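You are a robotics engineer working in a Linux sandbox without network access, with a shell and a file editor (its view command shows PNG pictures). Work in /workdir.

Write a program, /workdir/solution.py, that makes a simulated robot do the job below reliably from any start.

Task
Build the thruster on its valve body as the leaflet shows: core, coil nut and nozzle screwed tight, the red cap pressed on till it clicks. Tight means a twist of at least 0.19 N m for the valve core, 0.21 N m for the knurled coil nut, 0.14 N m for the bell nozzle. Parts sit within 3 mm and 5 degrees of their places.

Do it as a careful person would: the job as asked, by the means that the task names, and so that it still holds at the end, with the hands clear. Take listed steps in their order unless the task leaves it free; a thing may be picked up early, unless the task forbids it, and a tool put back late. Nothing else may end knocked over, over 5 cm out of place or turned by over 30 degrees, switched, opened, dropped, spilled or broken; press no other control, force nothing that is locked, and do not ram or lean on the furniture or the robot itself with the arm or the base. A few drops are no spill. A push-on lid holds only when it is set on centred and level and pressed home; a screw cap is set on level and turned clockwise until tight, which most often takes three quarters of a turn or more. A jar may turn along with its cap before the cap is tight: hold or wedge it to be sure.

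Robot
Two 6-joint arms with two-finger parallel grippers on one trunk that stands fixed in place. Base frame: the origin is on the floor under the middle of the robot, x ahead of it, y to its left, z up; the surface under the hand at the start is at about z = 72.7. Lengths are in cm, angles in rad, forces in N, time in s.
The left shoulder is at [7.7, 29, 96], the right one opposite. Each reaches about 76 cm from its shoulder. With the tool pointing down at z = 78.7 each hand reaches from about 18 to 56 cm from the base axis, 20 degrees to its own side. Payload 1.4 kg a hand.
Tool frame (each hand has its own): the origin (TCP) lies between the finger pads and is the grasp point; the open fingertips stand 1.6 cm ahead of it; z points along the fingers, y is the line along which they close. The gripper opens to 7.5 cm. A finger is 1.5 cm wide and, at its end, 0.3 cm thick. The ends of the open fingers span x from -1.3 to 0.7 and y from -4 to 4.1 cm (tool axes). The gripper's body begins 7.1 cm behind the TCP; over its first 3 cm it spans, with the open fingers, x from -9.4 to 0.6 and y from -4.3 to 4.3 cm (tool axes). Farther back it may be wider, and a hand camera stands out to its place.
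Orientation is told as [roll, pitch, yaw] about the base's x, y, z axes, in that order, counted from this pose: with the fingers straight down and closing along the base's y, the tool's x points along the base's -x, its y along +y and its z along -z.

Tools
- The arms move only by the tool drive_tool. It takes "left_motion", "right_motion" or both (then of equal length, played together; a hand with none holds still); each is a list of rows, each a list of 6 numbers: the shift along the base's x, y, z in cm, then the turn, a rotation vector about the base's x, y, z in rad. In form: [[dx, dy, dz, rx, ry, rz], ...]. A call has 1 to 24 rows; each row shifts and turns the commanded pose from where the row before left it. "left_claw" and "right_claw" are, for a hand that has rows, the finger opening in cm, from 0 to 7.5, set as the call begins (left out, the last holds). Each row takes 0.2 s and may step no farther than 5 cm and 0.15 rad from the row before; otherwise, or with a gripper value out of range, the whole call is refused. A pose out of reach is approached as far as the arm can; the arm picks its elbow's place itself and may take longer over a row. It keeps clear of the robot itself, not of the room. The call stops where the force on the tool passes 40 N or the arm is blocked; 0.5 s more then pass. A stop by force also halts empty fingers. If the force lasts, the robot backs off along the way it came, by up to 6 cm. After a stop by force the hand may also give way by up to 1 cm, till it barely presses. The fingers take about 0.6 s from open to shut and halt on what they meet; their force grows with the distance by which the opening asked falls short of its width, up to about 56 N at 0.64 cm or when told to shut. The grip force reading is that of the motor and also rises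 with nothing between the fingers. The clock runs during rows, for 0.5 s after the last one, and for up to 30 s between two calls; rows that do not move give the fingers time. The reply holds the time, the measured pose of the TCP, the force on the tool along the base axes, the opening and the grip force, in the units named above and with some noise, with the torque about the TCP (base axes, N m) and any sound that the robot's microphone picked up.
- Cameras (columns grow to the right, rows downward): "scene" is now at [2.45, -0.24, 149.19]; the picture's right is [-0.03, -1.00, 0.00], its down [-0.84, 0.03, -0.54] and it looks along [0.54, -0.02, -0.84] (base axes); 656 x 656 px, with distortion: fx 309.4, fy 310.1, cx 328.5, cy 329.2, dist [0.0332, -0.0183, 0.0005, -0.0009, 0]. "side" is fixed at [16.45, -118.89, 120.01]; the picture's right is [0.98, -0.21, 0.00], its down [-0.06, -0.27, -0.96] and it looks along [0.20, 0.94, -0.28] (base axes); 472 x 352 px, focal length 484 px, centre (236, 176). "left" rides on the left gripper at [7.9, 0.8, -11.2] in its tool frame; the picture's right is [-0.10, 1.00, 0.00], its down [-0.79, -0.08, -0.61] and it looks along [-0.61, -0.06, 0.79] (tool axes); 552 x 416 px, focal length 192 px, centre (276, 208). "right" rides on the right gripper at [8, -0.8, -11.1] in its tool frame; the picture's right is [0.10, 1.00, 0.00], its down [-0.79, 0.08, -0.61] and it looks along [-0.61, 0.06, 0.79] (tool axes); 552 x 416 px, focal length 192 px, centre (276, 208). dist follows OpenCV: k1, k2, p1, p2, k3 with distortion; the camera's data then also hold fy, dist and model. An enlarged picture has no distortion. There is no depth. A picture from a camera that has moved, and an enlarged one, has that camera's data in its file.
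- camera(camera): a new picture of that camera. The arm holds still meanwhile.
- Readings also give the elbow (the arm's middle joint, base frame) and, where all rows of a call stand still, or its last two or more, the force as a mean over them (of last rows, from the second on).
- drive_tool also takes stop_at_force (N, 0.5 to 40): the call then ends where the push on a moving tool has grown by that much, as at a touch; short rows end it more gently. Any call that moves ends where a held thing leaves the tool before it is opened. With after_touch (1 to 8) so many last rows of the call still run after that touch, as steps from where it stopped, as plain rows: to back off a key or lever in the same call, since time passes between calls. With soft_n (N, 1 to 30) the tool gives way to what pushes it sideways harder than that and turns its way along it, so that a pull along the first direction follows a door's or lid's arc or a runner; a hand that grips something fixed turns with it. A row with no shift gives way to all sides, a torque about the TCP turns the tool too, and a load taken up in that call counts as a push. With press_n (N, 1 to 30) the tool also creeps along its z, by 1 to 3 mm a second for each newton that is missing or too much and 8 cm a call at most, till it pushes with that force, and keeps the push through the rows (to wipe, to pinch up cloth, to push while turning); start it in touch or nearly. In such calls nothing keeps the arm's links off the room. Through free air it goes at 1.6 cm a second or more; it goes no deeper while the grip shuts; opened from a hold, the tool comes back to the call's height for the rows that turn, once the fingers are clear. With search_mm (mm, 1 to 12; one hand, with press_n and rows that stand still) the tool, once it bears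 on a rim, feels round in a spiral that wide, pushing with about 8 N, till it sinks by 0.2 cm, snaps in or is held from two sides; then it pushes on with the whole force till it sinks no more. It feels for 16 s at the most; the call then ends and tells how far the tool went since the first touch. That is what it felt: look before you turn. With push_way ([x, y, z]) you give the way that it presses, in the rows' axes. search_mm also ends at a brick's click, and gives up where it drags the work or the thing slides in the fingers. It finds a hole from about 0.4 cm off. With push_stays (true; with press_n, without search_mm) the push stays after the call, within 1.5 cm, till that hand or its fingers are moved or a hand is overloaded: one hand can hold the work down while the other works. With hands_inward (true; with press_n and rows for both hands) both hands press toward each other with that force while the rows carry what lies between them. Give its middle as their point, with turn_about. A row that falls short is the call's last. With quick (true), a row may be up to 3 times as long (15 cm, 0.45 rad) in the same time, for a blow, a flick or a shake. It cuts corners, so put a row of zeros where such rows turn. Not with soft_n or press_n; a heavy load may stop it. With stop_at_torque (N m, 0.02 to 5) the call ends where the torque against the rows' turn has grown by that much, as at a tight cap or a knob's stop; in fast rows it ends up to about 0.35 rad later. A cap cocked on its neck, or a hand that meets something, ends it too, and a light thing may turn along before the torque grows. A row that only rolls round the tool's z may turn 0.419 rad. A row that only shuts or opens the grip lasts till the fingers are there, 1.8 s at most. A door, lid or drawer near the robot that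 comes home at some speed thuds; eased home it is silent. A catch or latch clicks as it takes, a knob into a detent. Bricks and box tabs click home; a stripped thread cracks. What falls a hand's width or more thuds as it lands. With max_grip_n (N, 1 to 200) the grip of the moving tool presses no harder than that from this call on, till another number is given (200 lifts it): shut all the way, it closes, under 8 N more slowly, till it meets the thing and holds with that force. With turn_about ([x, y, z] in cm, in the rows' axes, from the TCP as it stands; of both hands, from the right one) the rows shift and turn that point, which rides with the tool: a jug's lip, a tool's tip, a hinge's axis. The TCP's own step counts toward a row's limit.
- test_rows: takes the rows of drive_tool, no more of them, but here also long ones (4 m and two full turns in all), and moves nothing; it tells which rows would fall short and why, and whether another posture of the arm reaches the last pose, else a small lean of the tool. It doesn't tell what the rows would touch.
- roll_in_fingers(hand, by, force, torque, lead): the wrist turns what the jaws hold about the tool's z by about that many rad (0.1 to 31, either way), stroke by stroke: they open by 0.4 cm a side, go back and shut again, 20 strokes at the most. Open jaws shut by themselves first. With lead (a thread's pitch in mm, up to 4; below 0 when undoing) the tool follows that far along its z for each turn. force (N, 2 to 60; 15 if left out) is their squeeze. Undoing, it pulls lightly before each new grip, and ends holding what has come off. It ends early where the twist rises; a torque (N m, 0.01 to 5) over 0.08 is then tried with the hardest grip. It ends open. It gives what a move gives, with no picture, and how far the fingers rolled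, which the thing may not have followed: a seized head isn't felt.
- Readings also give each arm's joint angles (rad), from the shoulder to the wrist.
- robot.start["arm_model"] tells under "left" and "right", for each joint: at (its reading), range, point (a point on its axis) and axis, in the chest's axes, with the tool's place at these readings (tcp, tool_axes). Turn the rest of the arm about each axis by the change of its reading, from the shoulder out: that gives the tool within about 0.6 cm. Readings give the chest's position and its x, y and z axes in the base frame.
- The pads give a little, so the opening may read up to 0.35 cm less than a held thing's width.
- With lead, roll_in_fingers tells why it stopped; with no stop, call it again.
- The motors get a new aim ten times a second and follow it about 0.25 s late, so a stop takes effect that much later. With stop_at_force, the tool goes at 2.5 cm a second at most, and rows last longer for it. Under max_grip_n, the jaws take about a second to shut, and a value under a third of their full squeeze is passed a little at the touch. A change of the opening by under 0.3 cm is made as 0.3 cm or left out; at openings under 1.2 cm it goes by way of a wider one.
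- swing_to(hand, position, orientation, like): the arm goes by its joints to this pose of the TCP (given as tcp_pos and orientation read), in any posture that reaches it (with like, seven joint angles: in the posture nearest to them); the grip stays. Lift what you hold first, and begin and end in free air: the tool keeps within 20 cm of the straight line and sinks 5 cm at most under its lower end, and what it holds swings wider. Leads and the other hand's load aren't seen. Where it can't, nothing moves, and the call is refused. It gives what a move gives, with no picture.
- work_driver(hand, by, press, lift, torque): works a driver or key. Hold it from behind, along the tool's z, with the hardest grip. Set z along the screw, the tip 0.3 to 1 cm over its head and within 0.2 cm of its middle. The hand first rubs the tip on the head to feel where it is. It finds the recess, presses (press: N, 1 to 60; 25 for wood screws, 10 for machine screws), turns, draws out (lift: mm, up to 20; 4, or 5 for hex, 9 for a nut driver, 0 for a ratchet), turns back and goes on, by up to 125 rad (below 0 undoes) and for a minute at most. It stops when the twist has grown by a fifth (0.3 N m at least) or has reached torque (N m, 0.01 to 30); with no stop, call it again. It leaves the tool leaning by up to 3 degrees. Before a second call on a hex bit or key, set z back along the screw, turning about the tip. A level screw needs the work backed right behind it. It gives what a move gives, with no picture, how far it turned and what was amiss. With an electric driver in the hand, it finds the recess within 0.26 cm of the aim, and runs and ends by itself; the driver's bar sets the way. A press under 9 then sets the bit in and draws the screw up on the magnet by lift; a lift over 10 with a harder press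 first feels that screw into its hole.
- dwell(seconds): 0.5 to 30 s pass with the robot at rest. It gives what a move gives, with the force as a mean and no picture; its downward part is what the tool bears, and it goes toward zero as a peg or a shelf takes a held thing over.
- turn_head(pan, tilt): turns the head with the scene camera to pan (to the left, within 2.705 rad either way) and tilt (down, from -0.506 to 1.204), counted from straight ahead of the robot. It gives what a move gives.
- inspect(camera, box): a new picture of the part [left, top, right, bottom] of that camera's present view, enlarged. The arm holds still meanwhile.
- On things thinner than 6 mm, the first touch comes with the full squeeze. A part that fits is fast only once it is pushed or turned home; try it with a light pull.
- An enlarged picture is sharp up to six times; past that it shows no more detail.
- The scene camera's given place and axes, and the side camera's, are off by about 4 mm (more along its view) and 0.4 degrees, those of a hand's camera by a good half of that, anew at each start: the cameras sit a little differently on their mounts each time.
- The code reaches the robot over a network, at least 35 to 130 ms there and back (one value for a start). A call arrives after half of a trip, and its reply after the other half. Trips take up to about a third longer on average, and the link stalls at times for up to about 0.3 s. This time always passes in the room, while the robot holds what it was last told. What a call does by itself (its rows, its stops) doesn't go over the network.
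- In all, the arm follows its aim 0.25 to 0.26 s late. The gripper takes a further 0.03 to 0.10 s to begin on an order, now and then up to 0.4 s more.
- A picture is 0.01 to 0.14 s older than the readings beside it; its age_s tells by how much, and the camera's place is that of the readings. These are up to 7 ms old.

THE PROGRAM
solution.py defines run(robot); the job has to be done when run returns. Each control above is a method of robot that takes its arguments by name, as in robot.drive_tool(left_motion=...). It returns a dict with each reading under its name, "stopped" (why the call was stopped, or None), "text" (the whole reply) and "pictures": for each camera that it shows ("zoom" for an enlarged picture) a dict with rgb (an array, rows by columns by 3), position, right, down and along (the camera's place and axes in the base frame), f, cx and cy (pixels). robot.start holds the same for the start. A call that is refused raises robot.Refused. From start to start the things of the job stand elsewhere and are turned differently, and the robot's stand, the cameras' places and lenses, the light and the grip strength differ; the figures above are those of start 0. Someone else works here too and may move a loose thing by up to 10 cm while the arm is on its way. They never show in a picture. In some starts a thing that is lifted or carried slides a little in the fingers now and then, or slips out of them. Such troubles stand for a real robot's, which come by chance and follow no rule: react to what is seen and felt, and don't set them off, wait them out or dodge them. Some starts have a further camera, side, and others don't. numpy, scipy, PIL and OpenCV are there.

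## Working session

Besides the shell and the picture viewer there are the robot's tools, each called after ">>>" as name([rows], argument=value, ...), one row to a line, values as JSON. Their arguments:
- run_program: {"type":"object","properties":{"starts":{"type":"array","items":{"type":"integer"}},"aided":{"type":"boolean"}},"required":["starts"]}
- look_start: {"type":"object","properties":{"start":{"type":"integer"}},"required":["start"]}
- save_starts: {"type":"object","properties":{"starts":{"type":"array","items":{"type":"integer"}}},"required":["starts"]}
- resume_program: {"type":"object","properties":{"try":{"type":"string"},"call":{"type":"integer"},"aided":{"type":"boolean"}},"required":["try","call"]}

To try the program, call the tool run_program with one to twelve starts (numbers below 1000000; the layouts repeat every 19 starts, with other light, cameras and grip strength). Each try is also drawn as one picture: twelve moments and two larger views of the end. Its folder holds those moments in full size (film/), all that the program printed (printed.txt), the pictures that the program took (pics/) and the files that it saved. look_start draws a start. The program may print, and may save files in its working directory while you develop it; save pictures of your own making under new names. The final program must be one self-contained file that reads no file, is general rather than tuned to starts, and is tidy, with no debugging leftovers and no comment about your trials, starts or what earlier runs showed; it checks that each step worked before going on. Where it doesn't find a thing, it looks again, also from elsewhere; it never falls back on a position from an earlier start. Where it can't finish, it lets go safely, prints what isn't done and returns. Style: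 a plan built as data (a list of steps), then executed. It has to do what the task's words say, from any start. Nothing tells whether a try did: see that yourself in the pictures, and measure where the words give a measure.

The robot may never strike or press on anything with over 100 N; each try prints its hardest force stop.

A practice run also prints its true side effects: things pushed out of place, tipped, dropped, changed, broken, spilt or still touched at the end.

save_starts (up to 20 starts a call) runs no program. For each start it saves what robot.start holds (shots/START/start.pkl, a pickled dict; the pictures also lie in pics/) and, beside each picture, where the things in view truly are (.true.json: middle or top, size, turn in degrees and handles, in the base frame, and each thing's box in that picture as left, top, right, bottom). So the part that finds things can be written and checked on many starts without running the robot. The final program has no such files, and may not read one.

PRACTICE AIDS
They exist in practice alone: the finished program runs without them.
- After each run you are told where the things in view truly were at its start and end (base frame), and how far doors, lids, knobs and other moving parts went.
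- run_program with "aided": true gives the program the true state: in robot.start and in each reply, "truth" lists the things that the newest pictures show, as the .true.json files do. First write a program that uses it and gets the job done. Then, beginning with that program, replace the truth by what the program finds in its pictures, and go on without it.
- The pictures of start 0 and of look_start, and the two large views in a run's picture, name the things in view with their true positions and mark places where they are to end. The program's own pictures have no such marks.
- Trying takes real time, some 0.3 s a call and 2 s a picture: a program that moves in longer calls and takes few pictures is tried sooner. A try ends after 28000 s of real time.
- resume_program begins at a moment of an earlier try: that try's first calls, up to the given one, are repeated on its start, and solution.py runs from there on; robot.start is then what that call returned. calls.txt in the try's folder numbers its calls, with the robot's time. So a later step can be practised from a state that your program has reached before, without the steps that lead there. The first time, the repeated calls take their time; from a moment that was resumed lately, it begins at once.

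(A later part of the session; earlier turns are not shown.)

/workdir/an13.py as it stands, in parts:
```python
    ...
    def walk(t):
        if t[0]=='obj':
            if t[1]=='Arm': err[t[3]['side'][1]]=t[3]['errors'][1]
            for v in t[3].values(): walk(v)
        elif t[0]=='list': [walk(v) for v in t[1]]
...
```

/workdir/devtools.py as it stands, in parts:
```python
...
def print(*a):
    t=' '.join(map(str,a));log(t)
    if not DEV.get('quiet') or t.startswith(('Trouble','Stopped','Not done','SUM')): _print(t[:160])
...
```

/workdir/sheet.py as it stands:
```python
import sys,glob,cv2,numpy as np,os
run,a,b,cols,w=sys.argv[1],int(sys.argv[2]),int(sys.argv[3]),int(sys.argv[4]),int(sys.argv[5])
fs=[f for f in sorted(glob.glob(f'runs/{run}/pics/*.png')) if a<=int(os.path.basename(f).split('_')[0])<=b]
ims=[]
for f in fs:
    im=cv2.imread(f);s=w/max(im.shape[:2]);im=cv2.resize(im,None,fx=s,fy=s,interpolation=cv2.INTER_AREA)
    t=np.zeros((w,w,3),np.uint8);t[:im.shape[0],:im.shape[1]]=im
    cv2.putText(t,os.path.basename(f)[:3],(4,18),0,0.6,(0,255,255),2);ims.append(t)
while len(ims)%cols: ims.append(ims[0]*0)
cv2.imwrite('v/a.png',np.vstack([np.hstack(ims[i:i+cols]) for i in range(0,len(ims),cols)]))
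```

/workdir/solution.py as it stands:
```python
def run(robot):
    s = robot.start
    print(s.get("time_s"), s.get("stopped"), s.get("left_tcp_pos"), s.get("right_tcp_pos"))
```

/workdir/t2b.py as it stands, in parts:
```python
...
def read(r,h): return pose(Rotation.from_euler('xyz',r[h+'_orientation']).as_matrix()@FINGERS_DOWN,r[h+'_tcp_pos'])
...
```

```bash
cd /workdir; cp final_v1.py solution.py
python - <<'EOF'
import glob,json,os,pickle,numpy as np
# nozzle fetch timings in the unaided runs with a lay-down
for run in sorted(glob.glob('runs/04[67]_*')):
    L=[l.split() for l in open(run+'/calls.txt')]
    t=np.array([0]+[float(l[1]) for l in L]);d=np.diff(t);ins=[l[3]=='inspect' for l in L]
    s=[i for i in range(30,len(L)-1) if ins[i] and ins[i+1] and d[i+1]<0.34 and d[i-1]>3.9 ]
    for a,b in zip(s,s[1:]):
        if 15<=b-a<=24 and a>380 and sum(ins[a:b])==4:
            print(run[9:],a,' '.join('%.1f%s'%(d[i],'i'*ins[i]) for i in range(a,b)))
EOF
python sheet.py 047_start212 505 548 4 330
```

```text
start213 429 0.1i 0.1i 6.0 0.1i 2.4 0.9 1.3 1.6 0.0i 5.9 3.6 1.3 1.5 1.0 1.5 5.0
start214 429 0.2i 0.2i 6.2 0.1i 2.4 1.0 1.1 1.0 1.1 1.3 1.5 0.1i 4.1 1.2 1.5 1.3 1.9 5.2
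start216 406 0.1i 0.2i 6.4 0.1i 2.2 1.0 1.0 1.1 1.3 1.4 0.1i 3.8 1.2 1.4 0.8 1.6 4.7
start217 426 0.0i 0.2i 5.4 0.1i 2.1 1.2 1.5 1.3 0.1i 3.4 1.3 1.4 1.2 1.6 5.0
start218 422 0.0i 0.2i 4.4 0.1i 2.2 0.9 1.0 1.3 1.4 0.0i 5.0 1.4 1.3 2.1 1.6 5.0
```

View /workdir/v/a.png

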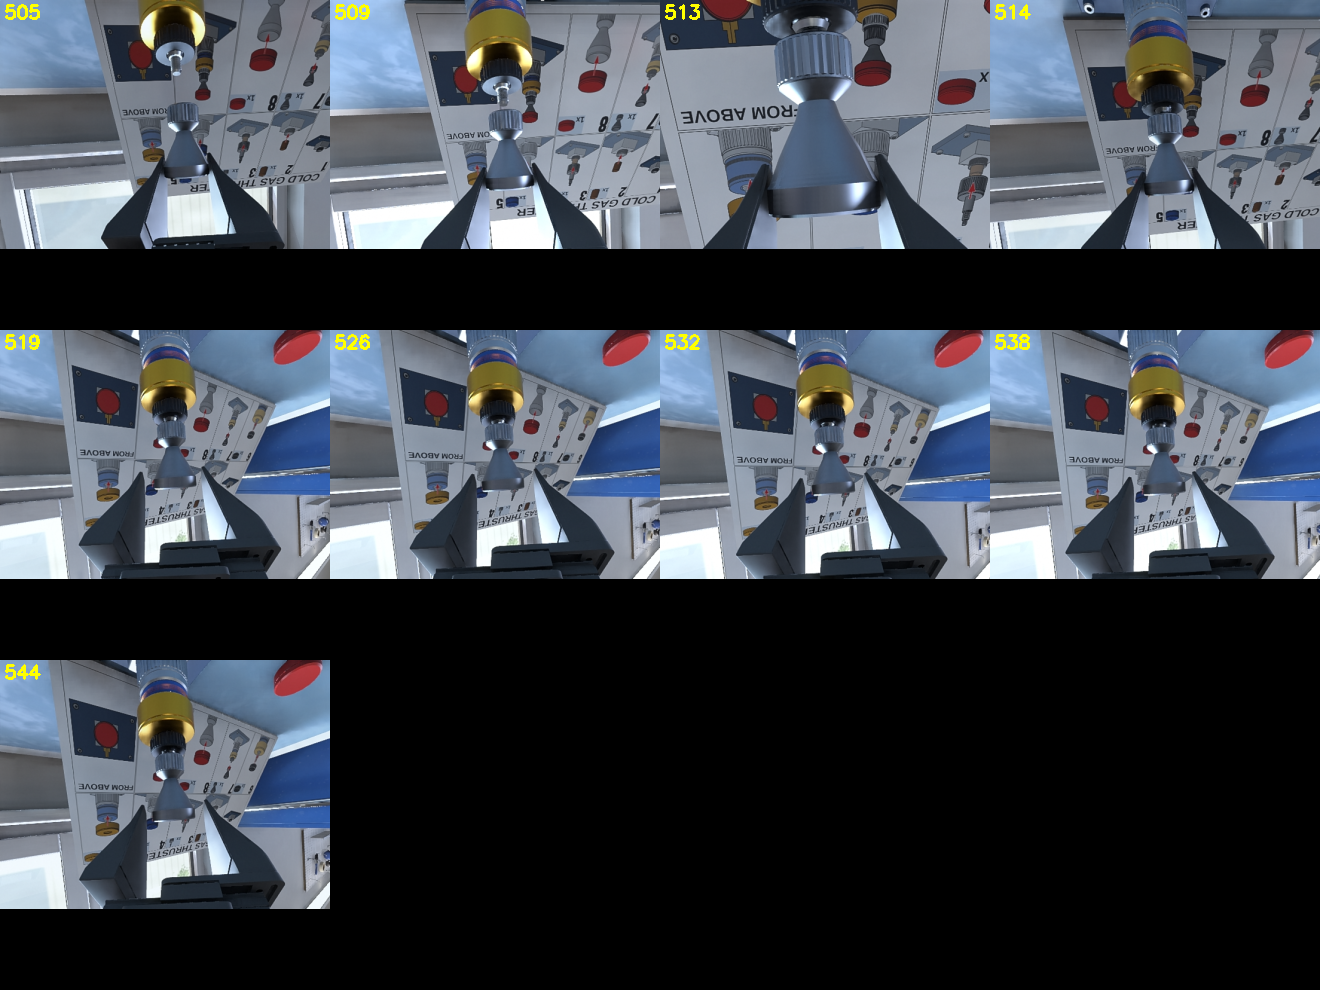

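```bash
cd /workdir; cat t21.py; python - <<'EOF'
import glob,json,numpy as np
np.set_printoptions(suppress=True,precision=1,linewidth=200)
f=sorted(glob.glob('runs/003_start0/*'));print([x.split('/')[-1] for x in f])
EOF
```

```text
from t18 import *
from multiprocessing import Pool
ORDER=[FILTER,CORE,COIL,SHIELD,NUT,NOZZLE,CAP]
BOX={FILTER:(22,66,-20,45),COIL:(25,62,-5,56),SHIELD:(23,62,-40,12),CORE:(21,66,-34,20),NUT:(22,65,-36,24),NOZZLE:(22,58,-20,52),CAP:(28,60,-20,52)}
W=list(benches())
def one(seed):
    rng=np.random.default_rng(seed);name,w=W[seed%len(W)];b=w.bench;b.loose={};b.mounted={};out=[]
    for p in ORDER:
        while True:
            x0,x1,y0,y1=BOX[p];wh=p.resting(np.array([rng.uniform(x0,x1),rng.uniform(y0,y1)]),90 if p is CORE else p.rests[0],rng.uniform(0,6.3))
            bl=p.balls(wh)
            if (Space(b,w.arms[0]).distance(bl[:,:3])-bl[:,3]).min()>float(sys.argv[2]): b.loose[p]=wh;break
    for p in ORDER:
        v=b.loose[p];n=0
        try:
            for k in range(5):
                g=choose_grasp(b,w.arms,p)
                if g.lay is None:break
                n+=1 if g.part is p else 10;b.loose[g.part]=g.lay
        except Trouble: n=-1
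        b.loose.pop(p);bl=p.balls(v);gap=(Space(b,w.arms[0]).distance(bl[:,:3])-bl[:,3]).min()
        out.append((p.name,n,p.middle(v)[:2],heading(v[:3,2])/DEG,gap,b.body[:2,3]));b.mounted[p]=p.seat
    return out
if __name__=='__main__':
    with Pool(4) as p: R=sum(p.map(one,range(int(sys.argv[1]))),[])
    for p in ORDER:
        r=[x for x in R if x[0]==p.name];print(p.name,'fail',sum(x[1]<0 for x in r),'lays',dict(zip(*[a.tolist() for a in np.unique([x[1] for x in r],return_counts=True)])))
    for x in sorted(R,key=lambda x:x[0]):
        if x[1]<0: print(x[0],x[2],'%.0f gap %.1f'%(x[3],x[4]),x[5])
['calls.txt', 'film', 'film.png', 'pics', 'printed.txt', 'solution.py', 'truth.json']
```

```bash
cd /workdir; export OMP_NUM_THREADS=1 OPENBLAS_NUM_THREADS=1; cat t18.py | head -20; sed -i 's/g=choose_grasp(b,w.arms,p)$/g=choose_grasp(b,w.arms,p)\n                if np.isinf(g.cost): n=-2 if any(np.isfinite(x[0]) for a in w.arms for x in shoves(b,a,p)) else -1;break/; s/Pool(4)/Pool(2)/; s/print(x\[0\],x\[2\]/print(x[0],"shove" if x[1]==-2 else "NONE",x[2]/' t21.py; time timeout 560 python t21.py 120 2.0
```

```text
from dv import *
import glob,json,lib
lib.note=lambda *a,**k:None
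np.set_printoptions(suppress=True,precision=1,linewidth=250)
start=pickle.load(open(sorted(glob.glob('shots/*/start.pkl'))[0],'rb'))
class R0: start=start
def benches():
  import os
  for f in sorted(glob.glob('runs/*/survey.pkl')):
    scene,shots,truth=pickle.load(open(f,'rb'));it=iter(shots)
    class R:
        start={'pictures':{'scene':scene}}
        def inspect(s,**k): return {'pictures':{'zoom':next(it)}}
    b=Bench(R());c=f.replace('survey','bench')
    if os.path.exists(c): b.body,b.leaflet,b.left_edge,L=pickle.load(open(c,'rb'));b.loose={p:L[p.name] for p in PARTS if p.name in L}
    else: b.find_fixtures();b.survey();pickle.dump((b.body,b.leaflet,b.left_edge,{p.name:w for p,w in b.loose.items()}),open(c,'wb'))
    w=Worker(R0);w.bench=b
    yield f[9:16],w
if __name__=='__main__':
  for name,w in benches():
filter fail 0 lays {0: 120}
valve core fail 2 lays {-2: 2, 0: 62, 1: 55, 10: 1}
coil fail 1 lays {-1: 1, 0: 116, 1: 3}
shield fail 0 lays {0: 118, 1: 2}
coil nut fail 0 lays {0: 118, 1: 2}
nozzle fail 1 lays {-2: 1, 0: 62, 1: 57}
cap fail 0 lays {0: 120}
coil NONE [58.9 39.5] 0 gap 2.1 [46.6 -6.4]
nozzle shove [31.6 51. ] -162 gap 2.1 [51.5 -6. ]
valve core shove [ 64.7 -10.2] -84 gap 5.6 [57.7  8.9]
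valve core shove [64.7 -0.8] -155 gap 3.9 [56.4  9.4]
real	2m25.514s
user	4m26.339s
sys	0m0.336s
```

```bash
cd /workdir; cmp solution.py runs/047_start223/solution.py && echo "identical to the tested file"; grep -n "open(\|pickle\|DEV\|note(\|truth\|sleep" solution.py; echo "--- comments:"; grep -n "#" solution.py | grep -v "# -----"; echo "--- prints:"; grep -n "print(" solution.py; python - <<'EOF'
import ast,re,glob,cv2,numpy as np
src=open('solution.py').read();tree=ast.parse(src)
names=set()
for n in ast.walk(tree):
    if isinstance(n,(ast.FunctionDef,ast.ClassDef)): names.add(n.name)
    elif isinstance(n,ast.Name) and isinstance(n.ctx,ast.Store): names.add(n.id)
    elif isinstance(n,ast.Attribute) and isinstance(n.ctx,ast.Store): names.add(n.attr)
    elif isinstance(n,ast.alias): names.add((n.asname or n.name).split('.')[-1])
print('used once:',[x for x in names if len(re.findall(r'\b%s\b'%x,src))<2],'| longest line',max(map(len,src.split('\n'))))
ims=[]
for s in range(212,224):
    f=sorted(glob.glob(f'runs/047_start{s}/pics/*_zoom.png'))[-1]
    im=cv2.resize(cv2.imread(f)[::-1,::-1],(360,272),interpolation=cv2.INTER_AREA);cv2.putText(im,str(s),(4,20),0,0.7,(0,255,255),2);ims.append(im)
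cv2.imwrite('v/a.png',np.vstack([np.hstack(ims[i:i+4]) for i in (0,4,8)]))
EOF
```

```text
identical to the tested file
--- comments:
--- prints:
1758:                print("Trouble:", trouble)
1800:            print("Done:", steps.pop(0).words)
1802:        print("Stopped:", trouble)
1806:        print("Not done:", step.words)
used once: [] | longest line 120
```

View /workdir/v/a.png

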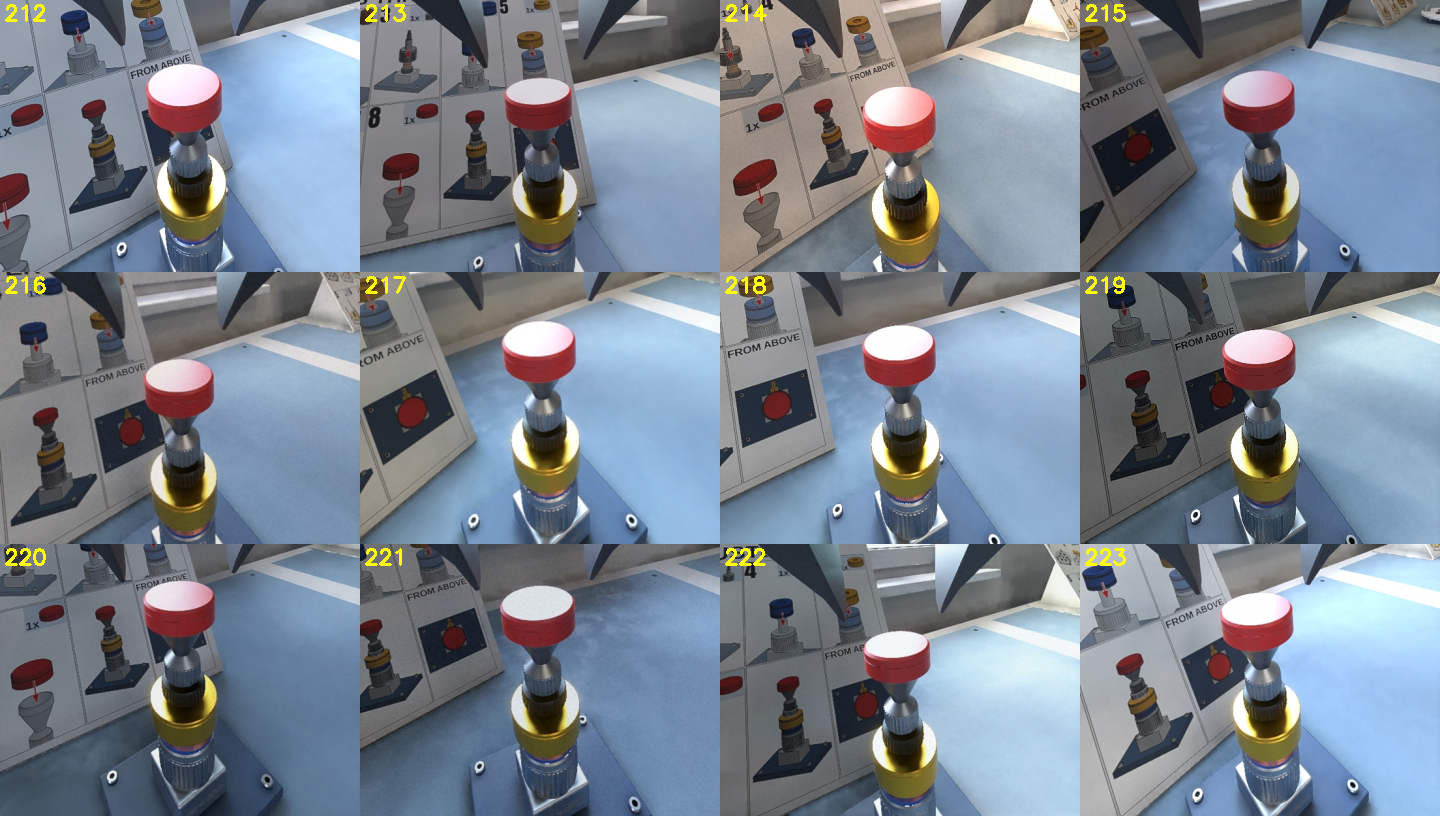

